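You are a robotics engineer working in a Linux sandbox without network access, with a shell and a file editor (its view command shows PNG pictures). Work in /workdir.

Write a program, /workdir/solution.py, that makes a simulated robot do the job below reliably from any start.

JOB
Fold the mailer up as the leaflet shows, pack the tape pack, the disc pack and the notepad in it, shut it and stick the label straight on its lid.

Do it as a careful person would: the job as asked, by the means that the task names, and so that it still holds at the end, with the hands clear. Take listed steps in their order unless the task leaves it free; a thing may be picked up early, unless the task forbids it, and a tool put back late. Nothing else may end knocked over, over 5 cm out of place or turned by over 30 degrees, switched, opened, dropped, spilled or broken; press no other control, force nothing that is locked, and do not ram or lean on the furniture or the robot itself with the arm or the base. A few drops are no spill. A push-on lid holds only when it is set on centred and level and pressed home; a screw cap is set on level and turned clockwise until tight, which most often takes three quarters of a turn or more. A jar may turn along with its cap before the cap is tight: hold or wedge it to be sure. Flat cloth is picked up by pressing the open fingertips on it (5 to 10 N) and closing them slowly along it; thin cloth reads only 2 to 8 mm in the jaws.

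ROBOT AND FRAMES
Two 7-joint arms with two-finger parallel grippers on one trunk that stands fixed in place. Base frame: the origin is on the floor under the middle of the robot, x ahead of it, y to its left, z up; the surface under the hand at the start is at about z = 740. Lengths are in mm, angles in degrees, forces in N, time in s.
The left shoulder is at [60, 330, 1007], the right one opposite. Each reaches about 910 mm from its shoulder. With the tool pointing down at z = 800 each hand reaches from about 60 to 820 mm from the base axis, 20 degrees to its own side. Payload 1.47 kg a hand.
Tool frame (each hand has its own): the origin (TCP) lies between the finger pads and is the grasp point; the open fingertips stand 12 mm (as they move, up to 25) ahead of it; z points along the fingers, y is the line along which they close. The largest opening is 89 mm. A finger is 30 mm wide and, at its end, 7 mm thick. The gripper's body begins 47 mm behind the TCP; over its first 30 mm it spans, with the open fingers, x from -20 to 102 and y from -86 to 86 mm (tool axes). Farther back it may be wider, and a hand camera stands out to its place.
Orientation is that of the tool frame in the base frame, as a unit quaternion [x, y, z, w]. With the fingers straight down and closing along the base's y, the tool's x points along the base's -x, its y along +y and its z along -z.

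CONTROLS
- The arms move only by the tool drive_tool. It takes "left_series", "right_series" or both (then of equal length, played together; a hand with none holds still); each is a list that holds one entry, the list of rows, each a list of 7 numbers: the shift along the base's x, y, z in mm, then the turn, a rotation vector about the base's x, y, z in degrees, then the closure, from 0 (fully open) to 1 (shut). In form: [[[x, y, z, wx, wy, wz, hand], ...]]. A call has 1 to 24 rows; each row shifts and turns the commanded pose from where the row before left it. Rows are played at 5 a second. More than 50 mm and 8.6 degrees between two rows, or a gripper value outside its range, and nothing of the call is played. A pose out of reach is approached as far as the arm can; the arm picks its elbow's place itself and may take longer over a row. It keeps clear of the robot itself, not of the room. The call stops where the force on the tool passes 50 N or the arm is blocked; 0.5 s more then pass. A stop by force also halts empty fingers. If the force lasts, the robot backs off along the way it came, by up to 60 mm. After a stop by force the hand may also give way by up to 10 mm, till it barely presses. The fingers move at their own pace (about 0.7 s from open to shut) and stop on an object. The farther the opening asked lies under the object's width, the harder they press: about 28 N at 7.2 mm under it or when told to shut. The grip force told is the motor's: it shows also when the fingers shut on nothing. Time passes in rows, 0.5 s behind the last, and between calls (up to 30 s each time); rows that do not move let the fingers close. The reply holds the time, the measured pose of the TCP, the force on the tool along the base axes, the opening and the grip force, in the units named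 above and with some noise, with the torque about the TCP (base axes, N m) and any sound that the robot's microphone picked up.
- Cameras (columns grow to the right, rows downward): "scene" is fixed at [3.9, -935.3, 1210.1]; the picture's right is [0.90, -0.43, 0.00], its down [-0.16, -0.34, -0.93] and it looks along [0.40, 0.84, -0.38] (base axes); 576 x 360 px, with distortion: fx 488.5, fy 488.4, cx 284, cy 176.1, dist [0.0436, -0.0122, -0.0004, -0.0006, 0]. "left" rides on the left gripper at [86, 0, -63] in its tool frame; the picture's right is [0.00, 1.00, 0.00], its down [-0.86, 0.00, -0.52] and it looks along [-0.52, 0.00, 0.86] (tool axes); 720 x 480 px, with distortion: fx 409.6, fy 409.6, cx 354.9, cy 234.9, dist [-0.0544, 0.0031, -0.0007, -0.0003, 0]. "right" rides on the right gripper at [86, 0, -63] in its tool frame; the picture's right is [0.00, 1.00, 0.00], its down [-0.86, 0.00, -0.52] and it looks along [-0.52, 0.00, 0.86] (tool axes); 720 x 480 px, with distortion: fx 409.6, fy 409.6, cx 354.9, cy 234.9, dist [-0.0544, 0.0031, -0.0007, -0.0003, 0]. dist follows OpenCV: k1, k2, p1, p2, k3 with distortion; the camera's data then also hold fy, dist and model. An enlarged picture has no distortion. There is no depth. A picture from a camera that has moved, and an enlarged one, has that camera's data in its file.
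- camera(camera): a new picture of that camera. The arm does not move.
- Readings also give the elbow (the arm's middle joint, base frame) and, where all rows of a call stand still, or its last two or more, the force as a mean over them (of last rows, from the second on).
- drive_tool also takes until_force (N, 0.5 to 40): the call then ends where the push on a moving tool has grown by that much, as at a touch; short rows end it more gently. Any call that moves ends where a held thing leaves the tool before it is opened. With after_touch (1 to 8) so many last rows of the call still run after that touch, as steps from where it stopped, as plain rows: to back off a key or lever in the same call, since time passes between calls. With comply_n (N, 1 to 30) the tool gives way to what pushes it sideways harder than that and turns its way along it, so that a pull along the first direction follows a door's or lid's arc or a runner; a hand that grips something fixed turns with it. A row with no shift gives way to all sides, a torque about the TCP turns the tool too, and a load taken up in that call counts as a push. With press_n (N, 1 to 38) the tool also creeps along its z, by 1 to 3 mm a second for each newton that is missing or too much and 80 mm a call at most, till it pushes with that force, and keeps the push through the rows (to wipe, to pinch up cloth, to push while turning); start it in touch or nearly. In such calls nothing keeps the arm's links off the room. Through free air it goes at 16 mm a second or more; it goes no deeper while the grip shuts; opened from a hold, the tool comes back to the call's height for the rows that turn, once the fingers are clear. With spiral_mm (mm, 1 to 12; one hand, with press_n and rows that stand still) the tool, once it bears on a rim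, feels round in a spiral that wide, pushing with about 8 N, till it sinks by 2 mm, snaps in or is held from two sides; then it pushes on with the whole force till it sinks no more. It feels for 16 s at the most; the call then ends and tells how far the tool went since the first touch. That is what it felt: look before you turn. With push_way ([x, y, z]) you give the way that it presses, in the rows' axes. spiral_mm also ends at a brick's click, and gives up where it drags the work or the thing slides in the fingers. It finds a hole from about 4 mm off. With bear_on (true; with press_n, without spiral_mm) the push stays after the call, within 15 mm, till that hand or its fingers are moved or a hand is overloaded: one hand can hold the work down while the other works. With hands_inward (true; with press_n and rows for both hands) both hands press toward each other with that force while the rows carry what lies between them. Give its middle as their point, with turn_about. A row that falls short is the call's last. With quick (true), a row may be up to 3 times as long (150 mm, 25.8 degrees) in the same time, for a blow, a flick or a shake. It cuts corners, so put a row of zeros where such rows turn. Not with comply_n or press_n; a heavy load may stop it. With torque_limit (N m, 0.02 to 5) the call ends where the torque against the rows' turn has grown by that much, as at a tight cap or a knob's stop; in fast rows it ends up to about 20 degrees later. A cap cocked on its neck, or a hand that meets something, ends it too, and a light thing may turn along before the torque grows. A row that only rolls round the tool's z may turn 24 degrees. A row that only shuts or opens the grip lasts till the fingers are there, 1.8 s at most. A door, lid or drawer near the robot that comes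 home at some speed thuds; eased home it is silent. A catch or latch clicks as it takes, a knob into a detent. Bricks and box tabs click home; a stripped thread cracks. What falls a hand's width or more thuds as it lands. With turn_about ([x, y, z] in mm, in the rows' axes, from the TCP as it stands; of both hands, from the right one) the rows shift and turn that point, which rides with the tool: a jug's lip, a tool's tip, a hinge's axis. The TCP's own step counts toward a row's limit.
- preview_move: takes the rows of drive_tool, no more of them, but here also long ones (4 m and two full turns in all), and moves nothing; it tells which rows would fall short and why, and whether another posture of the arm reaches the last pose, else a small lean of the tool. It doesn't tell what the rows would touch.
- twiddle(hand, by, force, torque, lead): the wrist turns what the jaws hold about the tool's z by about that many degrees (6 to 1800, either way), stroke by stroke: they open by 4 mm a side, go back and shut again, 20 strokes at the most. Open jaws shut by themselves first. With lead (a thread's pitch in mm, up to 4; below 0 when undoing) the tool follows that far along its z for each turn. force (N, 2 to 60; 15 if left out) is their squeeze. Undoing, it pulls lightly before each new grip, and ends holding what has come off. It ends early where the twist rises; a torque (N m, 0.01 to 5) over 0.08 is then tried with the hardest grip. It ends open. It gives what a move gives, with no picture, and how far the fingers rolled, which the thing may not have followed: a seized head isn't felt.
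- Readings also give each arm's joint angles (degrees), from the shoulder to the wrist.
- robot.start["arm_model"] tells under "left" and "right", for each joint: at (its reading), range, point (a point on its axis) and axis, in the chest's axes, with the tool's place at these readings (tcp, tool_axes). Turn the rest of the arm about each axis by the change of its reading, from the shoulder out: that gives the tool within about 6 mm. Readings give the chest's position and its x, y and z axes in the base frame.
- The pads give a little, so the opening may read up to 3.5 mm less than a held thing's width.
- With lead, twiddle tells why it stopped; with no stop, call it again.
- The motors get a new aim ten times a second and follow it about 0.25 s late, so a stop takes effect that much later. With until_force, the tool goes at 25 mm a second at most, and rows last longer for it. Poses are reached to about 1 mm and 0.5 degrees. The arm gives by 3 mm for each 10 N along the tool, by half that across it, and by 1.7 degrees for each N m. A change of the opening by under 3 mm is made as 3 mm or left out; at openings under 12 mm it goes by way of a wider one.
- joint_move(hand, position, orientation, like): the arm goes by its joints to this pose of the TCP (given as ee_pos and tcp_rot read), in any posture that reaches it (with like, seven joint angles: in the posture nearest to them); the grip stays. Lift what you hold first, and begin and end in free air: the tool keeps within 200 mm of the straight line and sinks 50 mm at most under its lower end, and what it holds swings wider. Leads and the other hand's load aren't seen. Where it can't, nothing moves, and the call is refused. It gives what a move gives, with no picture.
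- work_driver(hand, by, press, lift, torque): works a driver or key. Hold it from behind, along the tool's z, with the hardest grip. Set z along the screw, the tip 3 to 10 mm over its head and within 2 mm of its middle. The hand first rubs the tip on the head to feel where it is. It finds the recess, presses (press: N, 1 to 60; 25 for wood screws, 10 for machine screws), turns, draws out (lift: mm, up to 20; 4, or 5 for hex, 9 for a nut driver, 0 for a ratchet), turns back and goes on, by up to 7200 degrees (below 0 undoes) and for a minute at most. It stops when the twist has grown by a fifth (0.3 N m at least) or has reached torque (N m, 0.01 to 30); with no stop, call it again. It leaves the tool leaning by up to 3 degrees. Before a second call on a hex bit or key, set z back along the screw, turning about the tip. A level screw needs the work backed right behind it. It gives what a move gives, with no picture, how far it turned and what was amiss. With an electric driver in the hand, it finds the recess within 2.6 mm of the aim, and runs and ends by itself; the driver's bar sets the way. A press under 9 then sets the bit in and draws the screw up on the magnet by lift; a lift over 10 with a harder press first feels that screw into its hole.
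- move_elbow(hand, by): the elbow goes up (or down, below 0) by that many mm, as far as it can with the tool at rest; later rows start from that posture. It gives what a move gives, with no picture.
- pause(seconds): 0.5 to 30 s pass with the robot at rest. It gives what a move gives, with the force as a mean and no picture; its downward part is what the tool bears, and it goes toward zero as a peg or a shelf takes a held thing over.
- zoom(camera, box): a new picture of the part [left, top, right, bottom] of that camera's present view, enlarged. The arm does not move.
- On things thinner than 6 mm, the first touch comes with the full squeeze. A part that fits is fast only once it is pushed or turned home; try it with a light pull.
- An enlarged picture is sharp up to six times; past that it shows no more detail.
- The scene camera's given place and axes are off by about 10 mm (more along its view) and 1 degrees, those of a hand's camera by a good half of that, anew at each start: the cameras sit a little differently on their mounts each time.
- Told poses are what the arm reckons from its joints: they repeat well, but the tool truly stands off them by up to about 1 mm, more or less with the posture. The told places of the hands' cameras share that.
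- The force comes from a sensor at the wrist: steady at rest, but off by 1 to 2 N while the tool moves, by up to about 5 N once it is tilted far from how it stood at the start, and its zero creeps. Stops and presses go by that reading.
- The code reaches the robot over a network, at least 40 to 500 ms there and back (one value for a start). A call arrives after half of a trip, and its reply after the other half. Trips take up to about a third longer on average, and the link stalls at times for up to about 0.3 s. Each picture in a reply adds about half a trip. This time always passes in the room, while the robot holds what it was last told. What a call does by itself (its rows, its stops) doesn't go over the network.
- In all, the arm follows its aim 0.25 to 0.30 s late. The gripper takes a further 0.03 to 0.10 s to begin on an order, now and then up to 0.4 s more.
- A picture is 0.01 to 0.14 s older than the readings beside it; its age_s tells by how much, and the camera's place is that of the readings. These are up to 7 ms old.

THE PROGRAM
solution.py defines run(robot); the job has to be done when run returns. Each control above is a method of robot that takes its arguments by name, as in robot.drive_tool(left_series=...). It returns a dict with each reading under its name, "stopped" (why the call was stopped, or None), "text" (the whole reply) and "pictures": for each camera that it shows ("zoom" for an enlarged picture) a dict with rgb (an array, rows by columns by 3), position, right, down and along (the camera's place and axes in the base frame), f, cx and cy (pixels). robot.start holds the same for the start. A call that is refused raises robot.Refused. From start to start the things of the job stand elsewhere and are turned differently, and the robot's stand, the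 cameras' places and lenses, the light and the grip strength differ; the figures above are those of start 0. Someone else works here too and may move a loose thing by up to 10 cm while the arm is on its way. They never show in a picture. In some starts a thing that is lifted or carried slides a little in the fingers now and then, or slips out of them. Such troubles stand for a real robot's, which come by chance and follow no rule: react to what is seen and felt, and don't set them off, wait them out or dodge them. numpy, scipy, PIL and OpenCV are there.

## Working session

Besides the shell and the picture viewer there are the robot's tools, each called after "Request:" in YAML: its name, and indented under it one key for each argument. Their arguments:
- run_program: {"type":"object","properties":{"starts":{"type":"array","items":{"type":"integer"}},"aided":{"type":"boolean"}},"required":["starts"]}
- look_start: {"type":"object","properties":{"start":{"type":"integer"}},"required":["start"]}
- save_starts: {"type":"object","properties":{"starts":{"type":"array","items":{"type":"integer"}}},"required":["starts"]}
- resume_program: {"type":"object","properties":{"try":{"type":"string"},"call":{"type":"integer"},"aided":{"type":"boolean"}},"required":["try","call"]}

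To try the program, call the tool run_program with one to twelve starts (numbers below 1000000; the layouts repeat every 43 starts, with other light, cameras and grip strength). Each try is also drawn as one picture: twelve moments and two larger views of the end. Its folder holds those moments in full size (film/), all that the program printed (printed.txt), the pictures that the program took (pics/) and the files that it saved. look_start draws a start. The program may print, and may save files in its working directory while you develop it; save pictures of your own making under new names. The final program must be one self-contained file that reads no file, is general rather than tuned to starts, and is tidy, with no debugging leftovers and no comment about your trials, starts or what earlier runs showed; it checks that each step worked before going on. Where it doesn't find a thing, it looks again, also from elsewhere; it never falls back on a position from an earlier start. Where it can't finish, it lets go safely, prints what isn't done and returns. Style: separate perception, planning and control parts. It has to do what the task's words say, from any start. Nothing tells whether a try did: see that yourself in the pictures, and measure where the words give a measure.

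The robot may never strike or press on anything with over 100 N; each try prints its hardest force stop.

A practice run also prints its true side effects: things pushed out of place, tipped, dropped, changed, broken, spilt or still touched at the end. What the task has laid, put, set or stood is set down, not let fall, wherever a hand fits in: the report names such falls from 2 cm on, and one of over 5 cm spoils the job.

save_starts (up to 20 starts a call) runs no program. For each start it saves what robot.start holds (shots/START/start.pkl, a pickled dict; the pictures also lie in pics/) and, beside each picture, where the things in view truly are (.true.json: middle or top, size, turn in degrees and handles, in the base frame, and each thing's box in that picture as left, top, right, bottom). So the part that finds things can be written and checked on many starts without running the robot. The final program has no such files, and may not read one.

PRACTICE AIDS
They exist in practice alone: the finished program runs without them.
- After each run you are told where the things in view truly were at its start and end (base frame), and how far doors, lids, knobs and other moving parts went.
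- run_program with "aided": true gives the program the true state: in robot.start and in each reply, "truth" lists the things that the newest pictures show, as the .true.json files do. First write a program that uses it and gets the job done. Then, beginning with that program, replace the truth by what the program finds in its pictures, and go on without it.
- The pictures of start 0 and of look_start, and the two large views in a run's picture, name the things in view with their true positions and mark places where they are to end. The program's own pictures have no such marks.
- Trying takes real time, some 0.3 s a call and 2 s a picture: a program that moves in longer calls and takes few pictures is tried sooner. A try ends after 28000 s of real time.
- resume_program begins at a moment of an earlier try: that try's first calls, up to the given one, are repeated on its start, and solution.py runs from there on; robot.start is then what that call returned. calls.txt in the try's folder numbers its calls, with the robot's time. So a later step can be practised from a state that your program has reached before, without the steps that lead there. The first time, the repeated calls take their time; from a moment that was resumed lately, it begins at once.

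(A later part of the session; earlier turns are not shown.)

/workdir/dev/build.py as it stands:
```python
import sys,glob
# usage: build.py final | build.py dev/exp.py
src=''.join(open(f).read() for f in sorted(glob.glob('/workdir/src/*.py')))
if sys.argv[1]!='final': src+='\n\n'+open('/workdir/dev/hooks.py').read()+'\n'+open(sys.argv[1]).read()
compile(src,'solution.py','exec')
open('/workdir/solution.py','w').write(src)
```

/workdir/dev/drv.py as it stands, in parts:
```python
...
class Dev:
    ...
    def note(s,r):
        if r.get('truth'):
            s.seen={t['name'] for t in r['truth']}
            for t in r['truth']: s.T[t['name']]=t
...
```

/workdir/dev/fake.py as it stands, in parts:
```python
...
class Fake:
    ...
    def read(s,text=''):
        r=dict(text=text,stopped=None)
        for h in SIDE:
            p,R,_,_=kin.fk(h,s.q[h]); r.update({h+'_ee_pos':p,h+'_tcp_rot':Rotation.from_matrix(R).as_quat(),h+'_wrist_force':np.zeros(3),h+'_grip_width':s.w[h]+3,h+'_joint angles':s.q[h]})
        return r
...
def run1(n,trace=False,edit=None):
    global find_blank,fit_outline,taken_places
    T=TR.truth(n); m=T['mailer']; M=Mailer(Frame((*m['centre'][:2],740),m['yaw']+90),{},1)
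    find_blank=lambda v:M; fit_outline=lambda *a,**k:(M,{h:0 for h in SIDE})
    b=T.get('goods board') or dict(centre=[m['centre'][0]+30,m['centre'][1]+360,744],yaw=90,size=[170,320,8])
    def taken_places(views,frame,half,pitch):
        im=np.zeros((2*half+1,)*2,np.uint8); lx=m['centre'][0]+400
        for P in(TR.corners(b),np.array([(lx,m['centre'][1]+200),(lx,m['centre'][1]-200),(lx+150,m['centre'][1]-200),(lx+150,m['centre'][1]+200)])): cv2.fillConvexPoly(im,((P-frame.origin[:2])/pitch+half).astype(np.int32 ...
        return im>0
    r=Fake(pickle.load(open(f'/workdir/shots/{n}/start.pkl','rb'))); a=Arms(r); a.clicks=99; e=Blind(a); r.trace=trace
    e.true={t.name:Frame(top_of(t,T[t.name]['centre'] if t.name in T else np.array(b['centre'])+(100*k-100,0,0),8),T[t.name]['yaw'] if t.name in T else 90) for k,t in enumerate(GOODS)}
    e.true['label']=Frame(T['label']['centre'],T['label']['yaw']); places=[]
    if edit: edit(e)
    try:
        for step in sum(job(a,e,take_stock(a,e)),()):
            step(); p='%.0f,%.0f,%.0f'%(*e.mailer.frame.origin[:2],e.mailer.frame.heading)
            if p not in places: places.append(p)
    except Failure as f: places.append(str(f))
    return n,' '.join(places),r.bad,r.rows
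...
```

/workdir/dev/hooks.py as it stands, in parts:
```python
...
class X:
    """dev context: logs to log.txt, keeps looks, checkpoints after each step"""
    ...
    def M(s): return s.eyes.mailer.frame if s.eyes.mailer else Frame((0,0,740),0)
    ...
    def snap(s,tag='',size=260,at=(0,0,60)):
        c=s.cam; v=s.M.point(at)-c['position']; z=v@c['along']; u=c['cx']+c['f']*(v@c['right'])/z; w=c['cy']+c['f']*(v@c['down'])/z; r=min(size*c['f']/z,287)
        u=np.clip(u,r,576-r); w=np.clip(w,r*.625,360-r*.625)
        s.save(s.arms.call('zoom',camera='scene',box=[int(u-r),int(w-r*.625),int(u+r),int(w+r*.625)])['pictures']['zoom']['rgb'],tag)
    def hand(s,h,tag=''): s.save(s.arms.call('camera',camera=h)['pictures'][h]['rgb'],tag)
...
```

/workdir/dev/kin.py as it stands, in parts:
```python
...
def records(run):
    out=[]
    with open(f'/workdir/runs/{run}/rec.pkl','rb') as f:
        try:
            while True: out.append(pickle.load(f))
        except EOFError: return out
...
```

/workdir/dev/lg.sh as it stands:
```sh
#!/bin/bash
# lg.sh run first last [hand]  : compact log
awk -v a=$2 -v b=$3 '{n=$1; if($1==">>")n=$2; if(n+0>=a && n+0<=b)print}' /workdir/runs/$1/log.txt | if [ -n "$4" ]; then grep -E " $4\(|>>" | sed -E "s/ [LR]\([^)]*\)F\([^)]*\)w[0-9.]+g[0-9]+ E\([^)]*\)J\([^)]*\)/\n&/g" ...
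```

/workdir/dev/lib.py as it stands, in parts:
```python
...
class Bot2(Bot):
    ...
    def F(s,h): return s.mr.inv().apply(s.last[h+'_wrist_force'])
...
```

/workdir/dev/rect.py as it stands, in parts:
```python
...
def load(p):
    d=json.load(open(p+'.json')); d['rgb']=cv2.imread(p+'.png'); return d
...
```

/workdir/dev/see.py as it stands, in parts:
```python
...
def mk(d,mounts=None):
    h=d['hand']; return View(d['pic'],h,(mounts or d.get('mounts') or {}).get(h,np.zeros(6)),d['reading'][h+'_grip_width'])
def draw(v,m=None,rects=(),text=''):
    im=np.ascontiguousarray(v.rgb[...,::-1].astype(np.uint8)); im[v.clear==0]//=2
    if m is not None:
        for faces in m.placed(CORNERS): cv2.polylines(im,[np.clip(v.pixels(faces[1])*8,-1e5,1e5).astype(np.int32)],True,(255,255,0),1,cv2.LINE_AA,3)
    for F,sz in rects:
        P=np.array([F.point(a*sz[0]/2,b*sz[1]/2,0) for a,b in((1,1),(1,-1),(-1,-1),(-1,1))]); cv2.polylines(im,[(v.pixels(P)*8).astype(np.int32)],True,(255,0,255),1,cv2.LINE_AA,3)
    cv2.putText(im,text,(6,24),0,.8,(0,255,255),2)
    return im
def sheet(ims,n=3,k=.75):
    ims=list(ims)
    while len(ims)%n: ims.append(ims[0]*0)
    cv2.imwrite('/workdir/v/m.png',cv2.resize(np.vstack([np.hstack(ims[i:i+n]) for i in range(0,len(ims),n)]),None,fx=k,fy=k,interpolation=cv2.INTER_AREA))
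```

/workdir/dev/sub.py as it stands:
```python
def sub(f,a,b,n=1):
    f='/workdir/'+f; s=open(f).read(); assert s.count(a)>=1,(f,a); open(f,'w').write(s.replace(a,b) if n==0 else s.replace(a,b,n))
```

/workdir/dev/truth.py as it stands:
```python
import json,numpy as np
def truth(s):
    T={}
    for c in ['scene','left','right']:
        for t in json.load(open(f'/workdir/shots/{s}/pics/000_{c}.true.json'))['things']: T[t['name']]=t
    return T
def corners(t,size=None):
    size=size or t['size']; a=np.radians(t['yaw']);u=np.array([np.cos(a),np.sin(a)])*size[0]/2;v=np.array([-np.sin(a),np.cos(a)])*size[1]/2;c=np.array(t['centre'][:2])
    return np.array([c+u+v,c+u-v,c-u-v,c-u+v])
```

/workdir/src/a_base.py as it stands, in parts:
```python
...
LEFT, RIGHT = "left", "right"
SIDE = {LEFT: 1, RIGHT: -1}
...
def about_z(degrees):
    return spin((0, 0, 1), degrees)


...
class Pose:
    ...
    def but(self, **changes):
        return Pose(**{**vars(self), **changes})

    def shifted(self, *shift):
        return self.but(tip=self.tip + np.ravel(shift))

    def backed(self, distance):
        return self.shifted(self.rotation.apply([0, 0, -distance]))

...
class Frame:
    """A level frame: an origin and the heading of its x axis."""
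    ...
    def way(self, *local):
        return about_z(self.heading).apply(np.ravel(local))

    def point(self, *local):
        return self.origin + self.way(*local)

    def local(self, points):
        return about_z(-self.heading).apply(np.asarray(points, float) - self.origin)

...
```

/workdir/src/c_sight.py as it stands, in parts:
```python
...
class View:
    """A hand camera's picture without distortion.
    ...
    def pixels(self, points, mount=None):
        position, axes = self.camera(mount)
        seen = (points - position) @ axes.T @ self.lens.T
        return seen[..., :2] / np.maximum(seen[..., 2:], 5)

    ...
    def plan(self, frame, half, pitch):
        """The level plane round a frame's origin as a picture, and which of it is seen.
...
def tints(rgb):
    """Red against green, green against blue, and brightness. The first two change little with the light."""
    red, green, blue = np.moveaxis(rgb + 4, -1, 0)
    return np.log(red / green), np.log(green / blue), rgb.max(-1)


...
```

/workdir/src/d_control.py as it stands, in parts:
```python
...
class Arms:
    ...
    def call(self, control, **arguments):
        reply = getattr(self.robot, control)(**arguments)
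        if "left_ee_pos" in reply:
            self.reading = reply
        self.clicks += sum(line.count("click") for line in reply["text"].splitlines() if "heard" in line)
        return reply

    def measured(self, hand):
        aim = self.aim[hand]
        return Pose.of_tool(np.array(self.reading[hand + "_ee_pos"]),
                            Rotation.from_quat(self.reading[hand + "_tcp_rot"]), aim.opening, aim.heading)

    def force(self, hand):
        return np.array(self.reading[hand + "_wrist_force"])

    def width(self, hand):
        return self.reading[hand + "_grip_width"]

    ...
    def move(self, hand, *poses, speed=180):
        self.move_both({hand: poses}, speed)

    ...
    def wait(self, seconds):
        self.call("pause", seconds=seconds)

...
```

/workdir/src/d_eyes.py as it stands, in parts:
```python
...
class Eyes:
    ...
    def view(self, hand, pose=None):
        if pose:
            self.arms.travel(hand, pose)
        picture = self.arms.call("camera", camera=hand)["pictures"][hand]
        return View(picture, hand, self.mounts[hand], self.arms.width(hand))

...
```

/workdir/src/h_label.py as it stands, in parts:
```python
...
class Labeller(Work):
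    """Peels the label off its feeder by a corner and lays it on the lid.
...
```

```bash
cd /workdir; W=150 bash dev/lg.sh 061_start73 380 413 | sed -E 's/ E\([^)]*\)J\([^)]*\)//' | tr -s ' ' | tr '\n' ';'; python3 - <<'E'
exec(open('dev/see.py').read())
ims=[]
for run,lo,hi in (('061_start73',380,414),('061_start4',328,352)):
  for f in sorted(glob.glob(f'runs/{run}/look_*')):
    n=int(f.split('look_')[1][:3])
    if lo<=n<=hi: d=pickle.load(open(f,'rb')); ims.append(draw(mk(d),text=run[-2:]+' '+str(n))); print(n,d['tag'],d['T'].get('label',{}).get('centre'),d['T'].get('label',{}).get('yaw'))
sheet(ims[:12],4,.5)
E
```

```text
380 find* R(-98,-484,310)F(0,0,0)w88.8g0 M(0,0,1) 0 t0;381 find R(-98,-484,219)F(0,-1,0)w88.8g0 ;382 SPOT find label (array([ 0. , -1.6]), '0.5');383 approach R(-97,-484,429)F(0,-1,0)w17.6g0 ;385 approach R(-132,-553,249)F(1,-1,-1)w17.6g0 ;386 approach R(-134,-554,138)F(1,-1,-1)w17.6g0 ;387 GLIMPSE None;388 withdraw R(-139,-547,239)F(1,-2,-1)w17.6g0 ;389 withdraw* R(-21,-350,429)F(0,-1,0)w17.6g0 ;390 find* R(-98,-484,297)F(0,0,0)w17.6g0 ;391 find R(-97,-484,220)F(0,-1,1)w88.8g0 ;392 SPOT find label (array([-0.2, -1.2]), '0.5');393 approach R(-98,-483,430)F(0,-1,0)w18.0g0 ;395 approach R(-134,-553,249)F(1,-2,-1)w18.0g0 ;396 approach R(-133,-552,138)F(1,-1,-1)w18.0g0 ;397 approach R(-135,-551,79)F(1,-2,-1)w18.0g0 ;398 peel R(-141,-520,77)F(1,-2,-1)w18.0g0 ;399 peel R(-141,-520,77)F(2,-4,0)w0.4g21 ;400 peel R(-131,-507,114)F(-3,-8,-6)w5.2g25 ;401 peel R(-129,-504,176)F(1,-2,-2)w0.0g20 ;402 fetch R(-37,-49,176)F(2,-1,-1)w0.0g21 ;403 fetch R(-38,-49,147)F(1,-1,-1)w0.4g20 ;404 fetch* L(10,50,298)F(0,0,1)w33.6g0 ;405 fetch L(10,56,261)F(0,0,1)w88.8g0 ;406 GLIMPSE None;407 fetch L(10,57,309)F(0,0,0)w88.8g0 ;408 fetch* L(-8,489,310)F(0,0,1)w88.8g0 ;409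 withdraw R(-38,-49,240)F(1,-1,-1)w0.8g21 ;410 withdraw* R(-21,-350,430)F(0,-1,0)w0.4g21 ;411 find* R(-98,-483,299)F(0,-1,0)w0.4g20 ;412 find R(-97,-483,219)F(0,-1,1)w88.3g0 ;413 SPOT find label None;382 find [359.0, -534.0, 815.0] -64.0
387 approach [359.0, -534.0, 815.0] -64.0
392 find [359.0, -534.0, 815.0] -64.0
406 fetch [470.0, -82.0, 851.0] -78.0
413 find [342.0, -603.0, 782.0] 62.0
331 approach [501.0, -437.0, 815.0] -70.0
336 find [501.0, -437.0, 815.0] -70.0
349 fetch [472.0, -81.0, 871.0] -85.0
```

View /workdir/v/m.png

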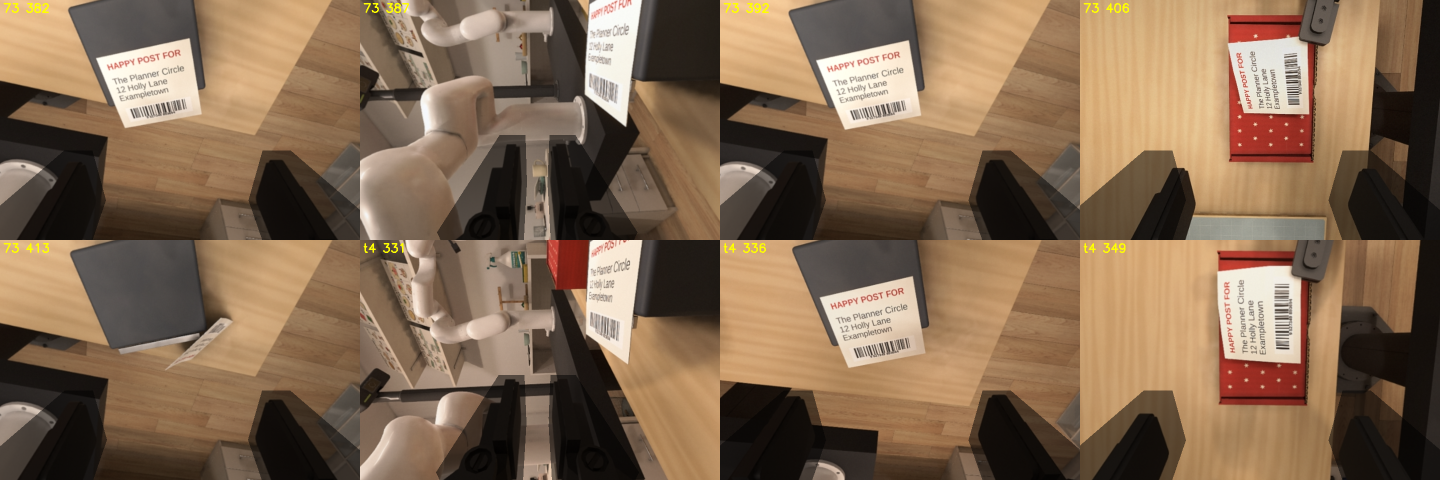

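```bash
cd /workdir; for r in 061_start73 061_start72 061_start4 061_start79 059_start65 059_start63 057_start58 057_start45 057_start59 058_start44; do echo -n "$r: "; grep -E "^[0-9]+ (peel|GLIMPSE)" runs/$r/log.txt | sed -E 's/ E\([^)]*\)J\([^)]*\)//; s/^[0-9]+ peel R\([^)]*\)//; s/M\(.*//; s/array//; s/[0-9]+ GLIMPSE/G/' | tr -s ' ' | tr '\n' ';' ; python3 - <<E
import glob,pickle
for f in glob.glob('runs/$r/look_*fetch*'):
    d=pickle.load(open(f,'rb')); print(d['T']['label']['centre'],d['T']['label']['yaw'],d['T']['mailer']['centre'],d['T']['mailer']['yaw'],end='')
print()
E
done; python3 - <<'E'
import pickle
d=pickle.load(open('/workdir/runs/061_start73/look_406_fetch.pkl','rb')); print(d['T']['label'])
E
```

```text
061_start73: G None;F(1,-2,-1)w18.0g0 ;F(2,-4,0)w0.4g21 ;F(-3,-8,-6)w5.2g25 ;F(1,-2,-2)w0.0g20 ;G None;[470.0, -82.0, 851.0] -78.0 [466.0, -69.0, 741.0] -89.0
061_start72: G (([-3., 0.]), '-0.5');F(0,-1,0)w18.0g0 ;F(-2,-3,1)w0.4g24 ;F(0,-1,0)w0.4g24 ;F(0,-1,0)w0.4g24 ;G (([-3. , -0.1]), '1.0');[474.0, -83.0, 870.0] -86.0 [469.0, -70.0, 741.0] -90.0
061_start4: G None;F(0,1,0)w18.5g0 ;F(-1,-2,0)w0.3g23 ;F(0,1,-1)w0.3g24 ;F(0,1,0)w0.3g24 ;G (([-0.1, 1.5]), '2.0');[472.0, -81.0, 871.0] -85.0 [465.0, -67.0, 741.0] -89.0
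061_start79: G (([-1.5, 0. ]), '-1.0');F(1,0,1)w18.0g0 ;F(0,1,1)w0.4g24 ;F(1,0,1)w0.4g24 ;F(1,1,1)w0.4g24 ;G (([-0.1, 1.5]), '2.0');[476.0, -51.0, 870.0] -85.0 [468.0, -38.0, 741.0] -89.0
059_start65: G (([-1.5, 1.5]), '-0.5');F(1,0,1)w17.7g0 ;F(1,0,2)w0.3g20 ;F(1,1,0)w0.3g20 ;F(1,0,1)w0.3g20 ;G (([0. , 4.5]), '0.0');[476.0, -84.0, 871.0] -85.0 [467.0, -71.0, 741.0] -90.0
059_start63: G (([-4.5, 0. ]), '-0.5');F(0,0,0)w17.8g0 ;F(-1,-2,1)w0.4g24 ;F(0,0,0)w0.4g23 ;F(0,0,0)w0.4g23 ;G (([-6. , -0.2]), '1.5');[473.0, -82.0, 869.0] -84.0 [468.0, -73.0, 741.0] -90.0
057_start58: F(0,0,0)w18.0g0 ;F(0,1,0)w18.0g0 ;F(0,1,0)w18.0g0 ;F(0,1,1)w18.0g0 ;F(0,1,1)w18.0g0 ;F(1,1,2)w0.5g18 ;F(0,1,1)w0.5g18 ;F(0,1,1)w0.5g18 ;
057_start45: F(0,0,0)w17.8g0 ;F(-2,-2,0)w17.8g0 ;F(-2,-2,0)w17.8g0 ;F(-2,-2,0)w17.8g0 ;F(-1,-2,0)w17.8g0 ;F(-2,-2,2)w0.3g24 ;F(-2,-2,-1)w0.3g24 ;F(-2,-2,-1)w0.3g23 ;
057_start59: F(0,1,1)w17.9g0 ;F(-1,1,1)w17.9g0 ;F(0,1,1)w17.9g0 ;F(0,1,1)w17.9g0 ;F(-1,0,1)w17.9g0 ;F(-4,-1,2)w0.5g17 ;F(0,0,1)w0.5g18 ;F(0,0,1)w0.5g17 ;
058_start44: G (([-4.5, 0.1]), '-1.0');F(2,2,0)w18.5g0 ;F(2,-1,1)w0.4g18 ;F(2,2,0)w0.4g18 ;F(2,2,0)w0.0g16 ;G (([1.6, 3. ]), '-1.5');[477.0, -97.0, 858.0] -87.0 [468.0, -82.0, 741.0] -91.0
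{'name': 'label', 'centre': [470.0, -82.0, 851.0], 'size': [100.0, 92.0, 0.0], 'yaw': -78.0, 'tilt': 37, 'foot_top_z': [815.0, 886.0]}
```

```bash
cd /workdir
cat dev/drv.py | head -30; cat > dev/exp.py <<'E'
def run(robot):
    x=X(robot,resume=('061_start73','8')); a=x.arms; e=x.eyes; L=Labeller(a,e,x.site)
    for h in SIDE: a.aim[h]=a.measured(h).but(opening=a.width(h))
    L.SLANT=78
    label=Frame((359-.2,-534-1.2,815),26.5); a.aim[RIGHT]=a.aim[RIGHT].but(heading=L.grip(label).heading); a.aim[RIGHT]=a.measured(RIGHT)
    x.snap('',120,x.M.local(label.origin))
    def rep(t):
        T=x.d.T['label']; print(t,np.round(about_z(-26).apply(a.force(RIGHT)),1),a.width(RIGHT),np.round(label.local(T['centre'])),T['yaw']+90-26,T.get('tilt'),T.get('foot_top_z'))
    grip=L.grip(label)
    a.move(RIGHT,L.grip(label,18).backed(35)); a.move(RIGHT,L.grip(label,18),speed=40); rep('in'); a.move(RIGHT,grip,grip,grip); rep('shut')
    for zs in np.arange(2,62,2).reshape(-1,3):
        path=[grip.shifted(label.way(0.9*ah,0.4*ah,z)) for z in zs for ah in [z*z/60 if z<20 else 6.7+.6*(z-20)]]
        a.move(RIGHT,*path,speed=20); rep(zs[-1])
        if zs[-1] in(12,24,36,48,60): x.snap(str(zs[-1]),120,x.M.local(label.origin))
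E
python3 dev/build.py dev/exp.py
```

```text
"""development driver: truth, checkpoints, debug pictures"""
import glob, pickle, os, numpy as np, cv2
np.set_printoptions(precision=1,suppress=True,linewidth=220)
class Dev:
    def __init__(s,robot,offset=0):
        s.r=robot; s.start=robot.start; s.Refused=robot.Refused; s.n=offset; s.T={}; s.seen=set(); s.note(robot.start); s.k=0
    def note(s,r):
        if r.get('truth'):
            s.seen={t['name'] for t in r['truth']}
            for t in r['truth']: s.T[t['name']]=t
    def __getattr__(s,name):
        def f(**k):
            s.n+=1
            r=getattr(s.r,name)(**k); s.note(r)
            if 'left_ee_pos' in r:
                with open('rec.pkl','ab') as fh: pickle.dump((s.n,name,k,{a:b for a,b in r.items() if a not in('pictures','truth')}),fh)
            if name in('drive_tool','joint_move','pause','move_elbow'):
                extra=[l for l in r['text'].split('\n') if not l.startswith(('time','left_','right_','chest','left joints','right joints')) and 'as much as was asked' not in l and not l.startswith('stops so far')]
                if extra: print('   >>',s.n,' | '.join(extra)[:260],file=s.log)
            return r
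        return f
SHORT={'front wall':'F','back wall':'B','lid':'Lid','tuck flap':'T'}
def angles(d):
    o=[]
    for n,t in sorted(d.T.items()):
        if 'now' in t and abs(t['now'])>.9:
            m=n[7:]; o.append(SHORT.get(m) or m[0]+''.join(w[0] for w in m.split()[1:]).upper())
            o[-1]+=('=' if n in d.seen else '?')+'%.0f'%t['now']
    return ' '.join(o)
```

Request:
resume_program:
  try: "061_start73"
  call: 396
  aided: true

```text
start 73: the program ran to its end; ended at 794 s after 19 calls; force stops 0; side effects: parcel label is still touched; picture: runs/062_start73/film.png
truly, at the start (base frame, mm): mailer middle [459.0, -111.0, 741.0], turned -82.0 degrees; tape pack middle [402.0, 243.0, 756.0], turned -87.0 degrees; mailer inside top [463.0, -111.0, 743.0], turned -82.0 degrees; disc pack middle [502.0, 244.0, 756.0], turned -94.0 degrees; notepad middle [602.0, 245.0, 756.0], turned -85.0 degrees; label middle [359.0, -534.0, 815.0], turned -64.0 degrees; mailer left inner wall middle [430.0, 106.0, 741.0], turned to 0.0 degrees (shut 90.0, open 0.0); goods board middle [502.0, 244.0, 744.0], turned -90.0 degrees; mailer left wall top middle [435.0, 67.0, 741.0], turned to 0.0 degrees (shut 90.0, open 0.0); mailer left outer wall middle [440.0, 27.0, 741.0], turned to 0.0 degrees (shut 90.0, open 0.0); mailer left back ear middle [538.0, 28.0, 741.0], turned to 0.0 degrees (shut 90.0, open 0.0); mailer left front ear middle [346.0, 2.0, 741.0], turned to -0.0 degrees (shut 90.0, open 0.0); mailer front wall middle [362.0, -125.0, 741.0], turned to 0.0 degrees (shut 90.0, open 0.0); mailer right front ear middle [380.0, -251.0, 741.0], turned to -0.0 degrees (shut 90.0, open 0.0); mailer left lid wing middle [636.0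, 33.0, 741.0], turned to 0.0 degrees (shut 90.0, open 0.0); mailer right outer wall middle [478.0, -250.0, 741.0], turned to 0.0 degrees (shut 90.0, open 0.0)
truly, at the end (base frame, mm): mailer middle [466.0, -69.0, 741.0], turned -89.0 degrees; tape pack middle [454.0, -66.0, 784.0], turned -89.0 degrees; mailer inside top [470.0, -68.0, 743.0], turned -89.0 degrees; disc pack middle [474.0, -67.0, 768.0], turned -179.0 degrees; notepad middle [474.0, -68.0, 751.0], turned -179.0 degrees; label middle [376.0, -515.0, 860.0], turned -60.0 degrees; label feeder middle [392.0, -518.0, 777.0], turned -64.0 degrees; cream t-shirt middle [656.0, 499.0, 775.0], its own corners (two of the hem, then the upper outer ends) [[624.0, 487.0, 753.0], [650.0, 481.0, 746.0], [714.0, 413.0, 746.0], [628.0, 599.0, 747.0]], the middle of its top edge [699.0, 516.0, 747.0], 21% lying open; goods board middle [502.0, 244.0, 744.0], turned -90.0 degrees; plywood tub middle [655.0, 500.0, 780.0], turned -90.0 degrees; sponge middle [130.0, 588.0, 876.0]; mailer right wall top middle [467.0, -169.0, 814.0], turned to 92.7 degrees (shut 90.0, open 0.0); mailer right outer wall middle [467.0, -172.0, 778.0], turned to 89.6 degrees (shut 90.0, open 0.0)
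truly, parts that move: mailer left inner wall turns from 90 (shut) to 0 (open) degrees: 0 at the start, 0 to 108.2 on the way, 90.7 at the end; mailer left wall top turns from 90 (shut) to 0 (open) degrees: 0 at the start, 0 to 98.4 on the way, 88.7 at the end; mailer left outer wall turns from 90 (shut) to 0 (open) degrees: 0 at the start, 0 to 90.2 on the way, 89.6 at the end; mailer left back ear turns from 90 (shut) to 0 (open) degrees: 0 at the start, -18.8 to 147.6 on the way, 89.6 at the end; mailer left front ear turns from 90 (shut) to 0 (open) degrees: -0 at the start, -32 to 141.2 on the way, 89.5 at the end; mailer front wall turns from 90 (shut) to 0 (open) degrees: 0 at the start, 0 to 149.3 on the way, 89.3 at the end; mailer right front ear turns from 90 (shut) to 0 (open) degrees: -0 at the start, -32 to 139.9 on the way, 89.5 at the end; mailer left lid wing turns from 90 (shut) to 0 (open) degrees: 0 at the start, -0.9 to 157.2 on the way, 92.6 at the end
in [ 0.4 -1.7 -1.1] 18.0 [1. 1. 0.] 0.0 0 [814.0, 816.0]
shut [-1.3  0.4 -0.8] 0.4 [1. 1. 1.] 0.0 1 [814.0, 818.0]
6 [ 0.2 -1.4 -1.1] 0.4 [ 3. -1.  4.] 0.0 5 [815.0, 823.0]
12 [ 0.3 -1.9 -1.3] 0.4 [3. 1. 8.] 0.0 10 [815.0, 830.0]
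18 [ 0.3 -1.6 -1.4] 0.4 [ 5.  2. 11.] 1.0 13 [815.0, 837.0]
24 [ 0.4 -2.  -1.3] 0.4 [ 8.  4. 15.] 2.0 16 [815.0, 845.0]
30 [ 0.3 -1.8 -1.1] 0.4 [10.  3. 19.] 3.0 20 [815.0, 853.0]
36 [ 0. -2. -1.] 0.4 [13.  5. 23.] 3.0 23 [815.0, 860.0]
42 [ 0.1 -1.6 -1.2] 0.4 [15.  6. 28.] 4.0 24 [819.0, 867.0]
48 [ 0.2 -1.6 -1.3] 0.4 [19.  8. 33.] 4.0 24 [824.0, 872.0]
54 [ 0.2 -1.8 -1. ] 0.4 [22. 10. 40.] 4.0 24 [831.0, 879.0]
60 [ 0.2 -2.  -1.4] 0.4 [24. 10. 45.] 4.0 25 [836.0, 885.0]
```

```bash
cd /workdir; cat > dev/exp.py <<'E'
def run(robot):
    import kin
    x=X(robot,resume=('061_start73','8')); a=x.arms; e=x.eyes
    R={r[0]:r for r in kin.records('061_start73')}
    label=Frame((359,-534,815),26)
    def rep(t):
        T=x.d.T['label']; m=a.measured(RIGHT).but(opening=a.width(RIGHT)); print(t,np.round(about_z(-26).apply(a.force(RIGHT)),1),a.width(RIGHT),np.round(label.local(T['centre'])),T['yaw']+90-26,T.get('tilt'),T.get('foot_top_z'),label.local(np.array(a.reading['right_ee_pos'])))
    for n in (397,398,399): a.call('drive_tool',**R[n][2]); rep(n)
    rows=R[400][2]['right_series'][0]; print(len(rows))
    for part in (rows[:8],rows[8:14],rows[14:]):
        a.call('drive_tool',right_series=[part]); rep(len(part)); x.snap('',100,x.M.local(label.origin))
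E
python3 dev/build.py dev/exp.py
```

```text
(no output)
```

Request:
resume_program:
  try: "061_start73"
  call: 396
  aided: true

```text
start 73: the program ran to its end; ended at 788 s after 9 calls; force stops 1, the hardest at 61 N; side effects: parcel label is still touched; picture: runs/063_start73/film.png
truly, at the start (base frame, mm): mailer middle [459.0, -111.0, 741.0], turned -82.0 degrees; tape pack middle [402.0, 243.0, 756.0], turned -87.0 degrees; mailer inside top [463.0, -111.0, 743.0], turned -82.0 degrees; disc pack middle [502.0, 244.0, 756.0], turned -94.0 degrees; notepad middle [602.0, 245.0, 756.0], turned -85.0 degrees; label middle [359.0, -534.0, 815.0], turned -64.0 degrees; mailer left inner wall middle [430.0, 106.0, 741.0], turned to 0.0 degrees (shut 90.0, open 0.0); goods board middle [502.0, 244.0, 744.0], turned -90.0 degrees; mailer left wall top middle [435.0, 67.0, 741.0], turned to 0.0 degrees (shut 90.0, open 0.0); mailer left outer wall middle [440.0, 27.0, 741.0], turned to 0.0 degrees (shut 90.0, open 0.0); mailer left back ear middle [538.0, 28.0, 741.0], turned to 0.0 degrees (shut 90.0, open 0.0); mailer left front ear middle [346.0, 2.0, 741.0], turned to -0.0 degrees (shut 90.0, open 0.0); mailer front wall middle [362.0, -125.0, 741.0], turned to 0.0 degrees (shut 90.0, open 0.0); mailer right front ear middle [380.0, -251.0, 741.0], turned to -0.0 degrees (shut 90.0, open 0.0); mailer left lid wing middle [636.0, 33.0, 741.0], turned to 0.0 degrees (shut 90.0, open 0.0); mailer right outer wall middle [478.0, -250.0, 741.0], turned to 0.0 degrees (shut 90.0, open 0.0)
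truly, at the end (base frame, mm): label middle [368.0, -515.0, 831.0], turned -64.0 degrees; label feeder middle [392.0, -517.0, 777.0], turned -64.0 degrees; cream t-shirt middle [656.0, 499.0, 775.0], its own corners (two of the hem, then the upper outer ends) [[624.0, 487.0, 753.0], [650.0, 481.0, 746.0], [714.0, 413.0, 746.0], [628.0, 599.0, 747.0]], the middle of its top edge [699.0, 516.0, 747.0], 21% lying open; goods board middle [502.0, 244.0, 744.0], turned -90.0 degrees; plywood tub middle [655.0, 500.0, 780.0], turned -90.0 degrees; sponge middle [130.0, 588.0, 876.0]; mailer right outer wall middle [467.0, -172.0, 778.0], turned to 89.6 degrees (shut 90.0, open 0.0)
truly, parts that move: mailer left inner wall turns from 90 (shut) to 0 (open) degrees: 0 at the start, 0 to 0 on the way, 0 at the end; mailer left wall top turns from 90 (shut) to 0 (open) degrees: 0 at the start, 0 to 0 on the way, 0 at the end; mailer left outer wall turns from 90 (shut) to 0 (open) degrees: 0 at the start, 0 to 0 on the way, 0 at the end; mailer left back ear turns from 90 (shut) to 0 (open) degrees: 0 at the start, 0 to 0 on the way, 0 at the end; mailer left front ear turns from 90 (shut) to 0 (open) degrees: -0 at the start, -0 to -0 on the way, -0 at the end; mailer front wall turns from 90 (shut) to 0 (open) degrees: 0 at the start, 0 to 0 on the way, 0 at the end; mailer right front ear turns from 90 (shut) to 0 (open) degrees: -0 at the start, -0 to -0 on the way, -0 at the end; mailer left lid wing turns from 90 (shut) to 0 (open) degrees: 0 at the start, 0 to 0 on the way, 0 at the end
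397 [-0.3  0.9  4.5] 22.1 [0. 0. 0.] 0.0 0 [814.0, 816.0] [-53.1 -66.3 -11.4]
398 [-3.  -9.  14.5] 20.8 [0. 0. 0.] 0.0 0 [813.0, 816.0] [-46.8 -38.7 -10.9]
399 [ -5.7 -10.3  39.2] 0.8 [ 0.  0. -1.] 0.0 0 [813.0, 816.0] [-46.7 -37.5  -1.6]
20
8 [-0.5 -2.6  4.2] 0.4 [4. 7. 0.] 0.0 0 [814.0, 816.0] [-42.  -31.5   0.4]
6 [ 0.2 -1.6 -1. ] 0.4 [11. 10.  7.] 0.0 8 [815.0, 828.0] [-35.5 -27.6  11.2]
6 [ 0.2 -1.7 -1.1] 0.4 [16. 13. 16.] 0.0 12 [820.0, 842.0] [-28.9 -24.8  22.8]
```

```bash
cd /workdir; grep -E "^ *39[2-9]" runs/061_start73/calls.txt | cut -c1-150; grep -E "^39[3-9]" runs/061_start73/log.txt | cut -c1-150; python3 - <<'E'
import sys; sys.path.insert(0,'dev'); import kin
print([(r[0],r[3]['time']) for r in kin.records('061_start73') if 392<r[0]<402])
E
```

```text
392 770.8 s drive_tool
393 773.9 s drive_tool
394 775.4 s drive_tool
395 776.9 s drive_tool
396 778.7 s drive_tool
397 780.0 s drive_tool
398 784.8 s drive_tool
399 786.6 s drive_tool
393 approach R(-98,-483,430)F(0,-1,0)w18.0g0 E(53,-318,1304)J(-42,-13,5,92,1,100,-51)  
395 approach R(-134,-553,249)F(1,-2,-1)w18.0g0 E(194,-588,1070)J(-63,68,4,37,37,158,-51)  
396 approach R(-133,-552,138)F(1,-1,-1)w18.0g0 E(201,-592,1019)J(-62,78,4,35,29,150,-60)  
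397 approach R(-135,-551,79)F(1,-2,-1)w18.0g0 E(200,-587,953)J(-65,91,22,22,15,149,-54)  
398 peel R(-141,-520,77)F(1,-2,-1)w18.0g0 E(215,-581,1047)J(-58,72,-2,55,26,138,-72)  
399 peel R(-141,-520,77)F(2,-4,0)w0.4g21 E(215,-581,1049)J(-58,72,-2,56,25,137,-72)  
[(393, 770.8), (395, 773.9), (396, 775.4), (397, 776.9), (398, 778.7), (399, 780.0), (400, 784.8), (401, 786.6)]
```

```bash
cd /workdir; sed -i 's/for n in (397,398,399)/for n in (399,)/' dev/exp.py; python3 dev/build.py dev/exp.py; python3 - <<'E'
exec(open('dev/sub.py').read())
sub('dev/drv.py','''            s.n+=1
            r=getattr(s.r,name)(**k); s.note(r)''','''            try: r=getattr(s.r,name)(**k)
            except s.Refused as err: print('   >>',s.n,'REFUSED',name,str(err)[:200],file=s.log); raise
            s.n+=1; s.note(r)''')
E
```

```text
(no output)
```

Request:
resume_program:
  try: "061_start73"
  call: 396
  aided: true

```text
start 73: the program ran to its end; ended at 785 s after 7 calls; force stops 0; side effects: parcel label is still touched; picture: runs/064_start73/film.png
truly, at the start (base frame, mm): mailer middle [459.0, -111.0, 741.0], turned -82.0 degrees; tape pack middle [402.0, 243.0, 756.0], turned -87.0 degrees; mailer inside top [463.0, -111.0, 743.0], turned -82.0 degrees; disc pack middle [502.0, 244.0, 756.0], turned -94.0 degrees; notepad middle [602.0, 245.0, 756.0], turned -85.0 degrees; label middle [359.0, -534.0, 815.0], turned -64.0 degrees; mailer left inner wall middle [430.0, 106.0, 741.0], turned to 0.0 degrees (shut 90.0, open 0.0); goods board middle [502.0, 244.0, 744.0], turned -90.0 degrees; mailer left wall top middle [435.0, 67.0, 741.0], turned to 0.0 degrees (shut 90.0, open 0.0); mailer left outer wall middle [440.0, 27.0,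 741.0], turned to 0.0 degrees (shut 90.0, open 0.0); mailer left back ear middle [538.0, 28.0, 741.0], turned to 0.0 degrees (shut 90.0, open 0.0); mailer left front ear middle [346.0, 2.0, 741.0], turned to -0.0 degrees (shut 90.0, open 0.0); mailer front wall middle [362.0, -125.0, 741.0], turned to 0.0 degrees (shut 90.0, open 0.0); mailer right front ear middle [380.0, -251.0, 741.0], turned to -0.0 degrees (shut 90.0, open 0.0); mailer left lid wing middle [636.0, 33.0, 741.0], turned to 0.0 degrees (shut 90.0, open 0.0); mailer right outer wall middle [478.0, -250.0, 741.0], turned to 0.0 degrees (shut 90.0, open 0.0)
truly, at the end (base frame, mm): label middle [367.0, -522.0, 840.0], turned -60.0 degrees; label feeder middle [392.0, -518.0, 777.0], turned -64.0 degrees; cream t-shirt middle [656.0, 499.0, 775.0], its own corners (two of the hem, then the upper outer ends) [[624.0, 487.0, 753.0], [650.0, 481.0, 746.0], [714.0, 413.0, 746.0], [628.0, 599.0, 747.0]], the middle of its top edge [699.0, 516.0, 747.0], 21% lying open; goods board middle [502.0, 244.0, 744.0], turned -90.0 degrees; plywood tub middle [655.0, 500.0, 780.0], turned -90.0 degrees; sponge middle [130.0, 588.0, 876.0]
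truly, parts that move: mailer left inner wall turns from 90 (shut) to 0 (open) degrees: 0 at the start, 0 to 0 on the way, 0 at the end; mailer left wall top turns from 90 (shut) to 0 (open) degrees: 0 at the start, 0 to 0 on the way, 0 at the end; mailer left outer wall turns from 90 (shut) to 0 (open) degrees: 0 at the start, 0 to 0 on the way, 0 at the end; mailer left back ear turns from 90 (shut) to 0 (open) degrees: 0 at the start, 0 to 0 on the way, 0 at the end; mailer left front ear turns from 90 (shut) to 0 (open) degrees: -0 at the start, -0 to -0 on the way, -0 at the end; mailer front wall turns from 90 (shut) to 0 (open) degrees: 0 at the start, 0 to 0 on the way, 0 at the end; mailer right front ear turns from 90 (shut) to 0 (open) degrees: -0 at the start, -0 to -0 on the way, -0 at the end; mailer left lid wing turns from 90 (shut) to 0 (open) degrees: 0 at the start, 0 to 0 on the way, 0 at the end
399 [ 0.2 -5.5  0.2] 0.4 [0. 0. 1.] 0.0 0 [814.0, 817.0] [-53.9 -64.    2.8]
20
8 [ 0.2 -1.6 -1.2] 0.4 [3. 3. 9.] 1.0 12 [815.0, 834.0] [-50.3 -60.4  17.7]
6 [ 0.2 -2.  -1.2] 0.4 [ 8.  5. 17.] 2.0 18 [815.0, 849.0] [-43.6 -58.5  29.6]
6 [ 0.2 -1.8 -1.3] 0.4 [12.  7. 25.] 4.0 25 [816.0, 865.0] [-36.6 -55.6  42.2]
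```

```bash
cd /workdir; python3 - <<'E'
exec(open('dev/sub.py').read())
sub('dev/exp.py',"for part in (rows[:8],rows[8:14],rows[14:]):","for part in (rows,):")
sub('dev/exp.py',"x.snap('',100,x.M.local(label.origin))","x.snap('',70,x.M.local(label.origin)); x.hand(RIGHT); a.wait(2); rep('w')")
E
python3 dev/build.py dev/exp.py
```

```text
(no output)
```

Request:
resume_program:
  try: "061_start73"
  call: 396
  aided: true

```text
start 73: the program ran to its end; ended at 786 s after 5 calls; force stops 0; side effects: parcel label is still touched; picture: runs/065_start73/film.png
truly, at the start (base frame, mm): mailer middle [459.0, -111.0, 741.0], turned -82.0 degrees; tape pack middle [402.0, 243.0, 756.0], turned -87.0 degrees; mailer inside top [463.0, -111.0, 743.0], turned -82.0 degrees; disc pack middle [502.0, 244.0, 756.0], turned -94.0 degrees; notepad middle [602.0, 245.0, 756.0], turned -85.0 degrees; label middle [359.0, -534.0, 815.0], turned -64.0 degrees; mailer left inner wall middle [430.0, 106.0, 741.0], turned to 0.0 degrees (shut 90.0, open 0.0); goods board middle [502.0, 244.0, 744.0], turned -90.0 degrees; mailer left wall top middle [435.0, 67.0, 741.0], turned to 0.0 degrees (shut 90.0, open 0.0); mailer left outer wall middle [440.0, 27.0, 741.0], turned to 0.0 degrees (shut 90.0, open 0.0); mailer left back ear middle [538.0, 28.0, 741.0], turned to 0.0 degrees (shut 90.0, open 0.0); mailer left front ear middle [346.0, 2.0, 741.0], turned to -0.0 degrees (shut 90.0, open 0.0); mailer front wall middle [362.0, -125.0, 741.0], turned to 0.0 degrees (shut 90.0, open 0.0); mailer right front ear middle [380.0, -251.0, 741.0], turned to -0.0 degrees (shut 90.0, open 0.0); mailer left lid wing middle [636.0, 33.0, 741.0], turned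 to 0.0 degrees (shut 90.0, open 0.0); mailer right outer wall middle [478.0, -250.0, 741.0], turned to 0.0 degrees (shut 90.0, open 0.0)
truly, at the end (base frame, mm): label middle [367.0, -522.0, 840.0], turned -60.0 degrees; label feeder middle [392.0, -518.0, 777.0], turned -64.0 degrees; cream t-shirt middle [656.0, 499.0, 775.0], its own corners (two of the hem, then the upper outer ends) [[624.0, 487.0, 753.0], [650.0, 481.0, 746.0], [714.0, 413.0, 746.0], [628.0, 599.0, 747.0]], the middle of its top edge [699.0, 516.0, 747.0], 21% lying open; goods board middle [502.0, 244.0, 744.0], turned -90.0 degrees; plywood tub middle [655.0, 500.0, 780.0], turned -90.0 degrees; sponge middle [130.0, 588.0, 876.0]
truly, parts that move: mailer left inner wall turns from 90 (shut) to 0 (open) degrees: 0 at the start, 0 to 0 on the way, 0 at the end; mailer left wall top turns from 90 (shut) to 0 (open) degrees: 0 at the start, 0 to 0 on the way, 0 at the end; mailer left outer wall turns from 90 (shut) to 0 (open) degrees: 0 at the start, 0 to 0 on the way, 0 at the end; mailer left back ear turns from 90 (shut) to 0 (open) degrees: 0 at the start, 0 to 0 on the way, 0 at the end; mailer left front ear turns from 90 (shut) to 0 (open) degrees: -0 at the start, -0 to -0 on the way, -0 at the end; mailer front wall turns from 90 (shut) to 0 (open) degrees: 0 at the start, 0 to 0 on the way, 0 at the end; mailer right front ear turns from 90 (shut) to 0 (open) degrees: -0 at the start, -0 to -0 on the way, -0 at the end; mailer left lid wing turns from 90 (shut) to 0 (open) degrees: 0 at the start, 0 to 0 on the way, 0 at the end
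399 [ 0.2 -5.5  0.2] 0.4 [0. 0. 1.] 0.0 0 [814.0, 817.0] [-53.9 -64.    2.8]
20
20 [ 0.2 -1.7 -1.1] 0.4 [12.  7. 25.] 4.0 24 [816.0, 865.0] [-37.  -55.4  42.2]
w [ 0.3 -1.6 -1.2] 0.4 [12.  7. 25.] 4.0 24 [816.0, 864.0] [-37.1 -55.3  42. ]
```

```bash
cd /workdir; python3 - <<'E'
exec(open('dev/see.py').read())
ims=[]
for run,pat in (('061_start56','look_037*'),('061_start72','look_037*'),('061_start72','look_039*')):
    for f in glob.glob(f'runs/{run}/{pat}'): d=pickle.load(open(f,'rb')); ims.append(draw(mk(d),text=run[-2:]))
sheet(ims,3,.6)
for run in sorted(glob.glob('runs/06[01]_*/ck_0.pkl')+glob.glob('runs/05[79]_*/ck_0.pkl')):
    s=pickle.load(open(run,'rb')); m=s['mailer'][2]['frame'][2]; F=Frame(m['origin'],m['heading']); print(run[5:16],s['site'][2].get('edge'),F.point(-134.5,28,0)[0].round(),F.point(-134.5,-28,0)[0].round(),end=' | ')
E
grep -n "edge" dev/layouts.py | head; cat dev/layouts.py | head -30
```

```text
057_start44 None 363.0 351.0 | 057_start45 None 204.0 195.0 | 057_start58 None 383.0 403.0 | 057_start59 None 214.0 236.0 | 057_start65 None 468.0 438.0 | 057_start79 None 332.0 325.0 | 059_start50 None 422.0 430.0 | 059_start58 None 383.0 403.0 | 059_start63 None 275.0 302.0 | 059_start65 None 468.0 438.0 | 059_start78 None 324.0 357.0 | 059_start79 None 332.0 325.0 | 061_start4/ 328.0 428.0 408.0 | 061_start50 376.0 422.0 430.0 | 061_start56 216.0 212.0 217.0 | 061_start72 180.0 222.0 252.0 | 061_start73 276.0 322.0 329.0 | 061_start79 280.0 332.0 325.0 | import sys; sys.path.insert(0,'/workdir/dev')
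from lib import *
from rect import proj
outs=[]
k=0.2
for s in range(43):
    st=pickle.load(open(f'shots/{s}/start.pkl','rb'))
    T={}
    for c in ['scene','left','right']:
        for t in json.load(open(f'shots/{s}/pics/000_{c}.true.json'))['things']: T[t['name']]=t
    Y,X=np.meshgrid(np.arange(650,-700,-1/k),np.arange(1080,80,-1/k))
    P=np.stack([X,Y,X*0+741],-1)
    c=st['pictures']['scene']; uv=proj(c,P).astype(np.float32)
    out=np.ascontiguousarray(cv2.remap(c['rgb'],uv[...,0],uv[...,1],cv2.INTER_AREA)[...,::-1])
    f=lambda p:(int((650-p[1])*k),int((1080-p[0])*k))
    for n,t in T.items():
        if 'size' in t and 'centre' in t:
            a=np.radians(t['yaw']);u=A(np.cos(a),np.sin(a))*t['size'][0]/2;v=A(-np.sin(a),np.cos(a))*t['size'][1]/2;c0=A(*t['centre'][:2])
            cv2.polylines(out,[np.array([f(c0+u+v),f(c0+u-v),f(c0-u-v),f(c0-u+v)])],True,(255,255,0),1)
    for x in (200,800): cv2.line(out,f((x,650)),f((x,-700)),(0,255,0),1)
    cv2.putText(out,str(s),(3,15),0,.5,(255,255,255),2)
    outs.append(out)
    if 'label feeder' in T and s<12: print(s,T['label feeder'],T['label']['centre'],T['label']['yaw'])
while len(outs)%7: outs.append(outs[0]*0)
cv2.imwrite('v/lay.png',np.vstack([np.hstack(outs[i:i+7]) for i in range(0,len(outs),7)]))
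```

View /workdir/v/m.png

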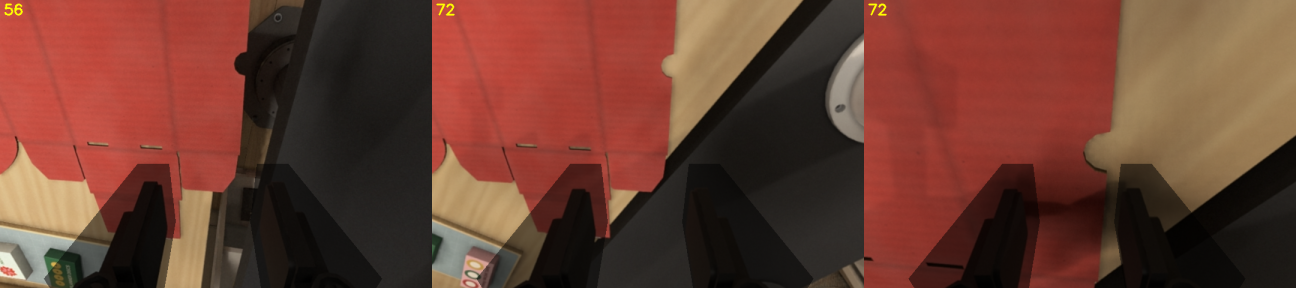

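```bash
cd /workdir; python3 - <<'E'
exec(open('dev/see.py').read())
import truth as TR
ims=[]
for n in range(43):
    st=pickle.load(open(f'shots/{n}/start.pkl','rb')); m=TR.truth(n)['mailer']; B=Frame((*m['centre'][:2],740),m['yaw']+90)
    v=View(st['pictures']['scene'],LEFT,np.zeros(6),88); v.clear[:]=1
    F=Frame(B.point(-134.5,-28,0),-90); rgb,seen=v.plan(Frame(F.origin,0),100,2)
    im=np.ascontiguousarray(rgb[::-1,::-1].transpose(1,0,2)[50:150,10:190,::-1].astype(np.uint8)); cv2.putText(im,str(n),(2,14),0,.5,(0,255,255),1); ims.append(im)
sheet(ims,8,1)
E
```

```text
(no output)
```

View /workdir/v/m.png

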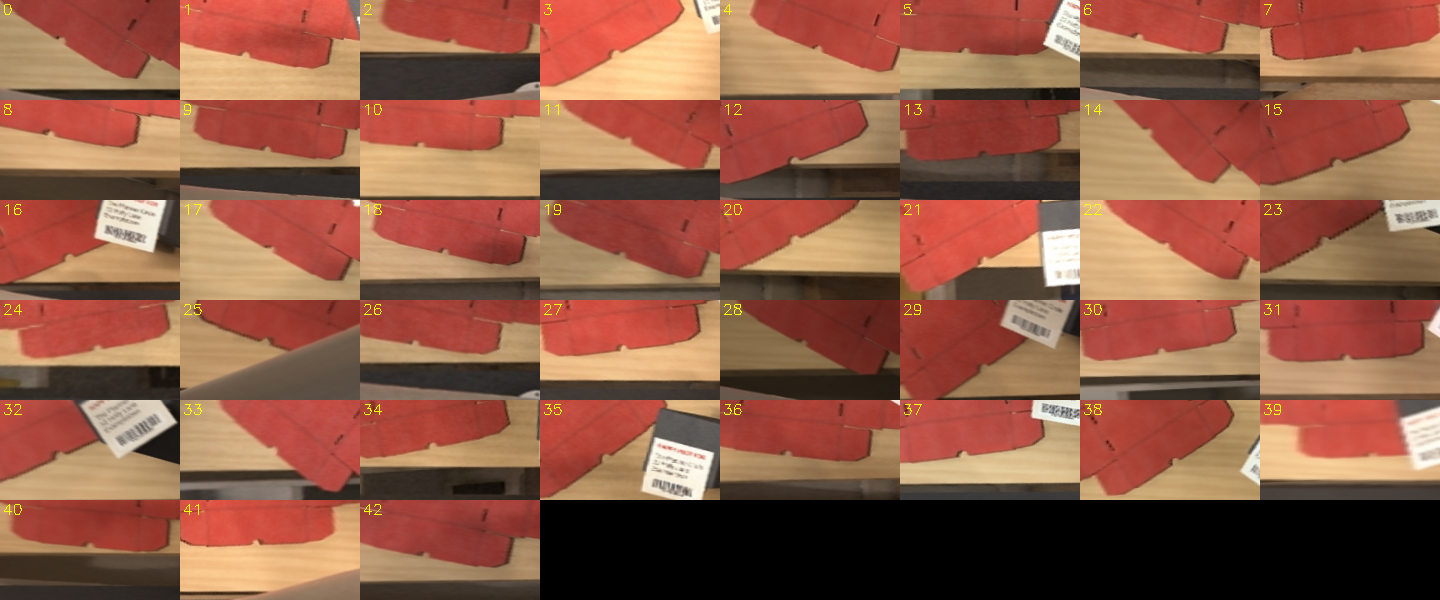

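```bash
cd /workdir; cat > dev/t1.py <<'E'
exec(open('dev/see.py').read())
fs=sorted(glob.glob('runs/*/look_*fetch*.pkl')); ims=[]
def paper(view,point):
    u,v=view.pixels(point).astype(int)
    smooth=cv2.GaussianBlur(view.rgb,(0,0),1); red,yellow,bright=tints(smooth)
    near=np.s_[v-25:v+25,u-25:u+25]; white=bright[near]>=np.median(bright[near])
    r,y,b=(np.median(t[near][white]) for t in (red,yellow,bright))
    return (abs(red-r)<.08)&(abs(yellow-y)<.07)&(bright>.68*b),(r,y,b)
for f in fs:
    d=pickle.load(open(f,'rb')); v=mk(d); T=d['T']['label']; m,c=paper(v,np.array(T['centre'])); print(f[5:16],np.round(c,2))
    im=draw(v,text=f[5:16]); im[m]=im[m]*(1,.6,.6); ims.append(im[:360,180:560])
sheet(ims,5,.75)
E
python3 dev/t1.py
```

```text
058_start44 [ -0.  -0. 235.]
059_start63 [  0.    0.  253.1]
059_start65 [  0.    0.  254.7]
061_start4/ [  0.    0.1 239.8]
061_start72 [  0.    0.1 231. ]
061_start73 [  0.    0.1 232.1]
061_start79 [  0.    0.  239.6]
```

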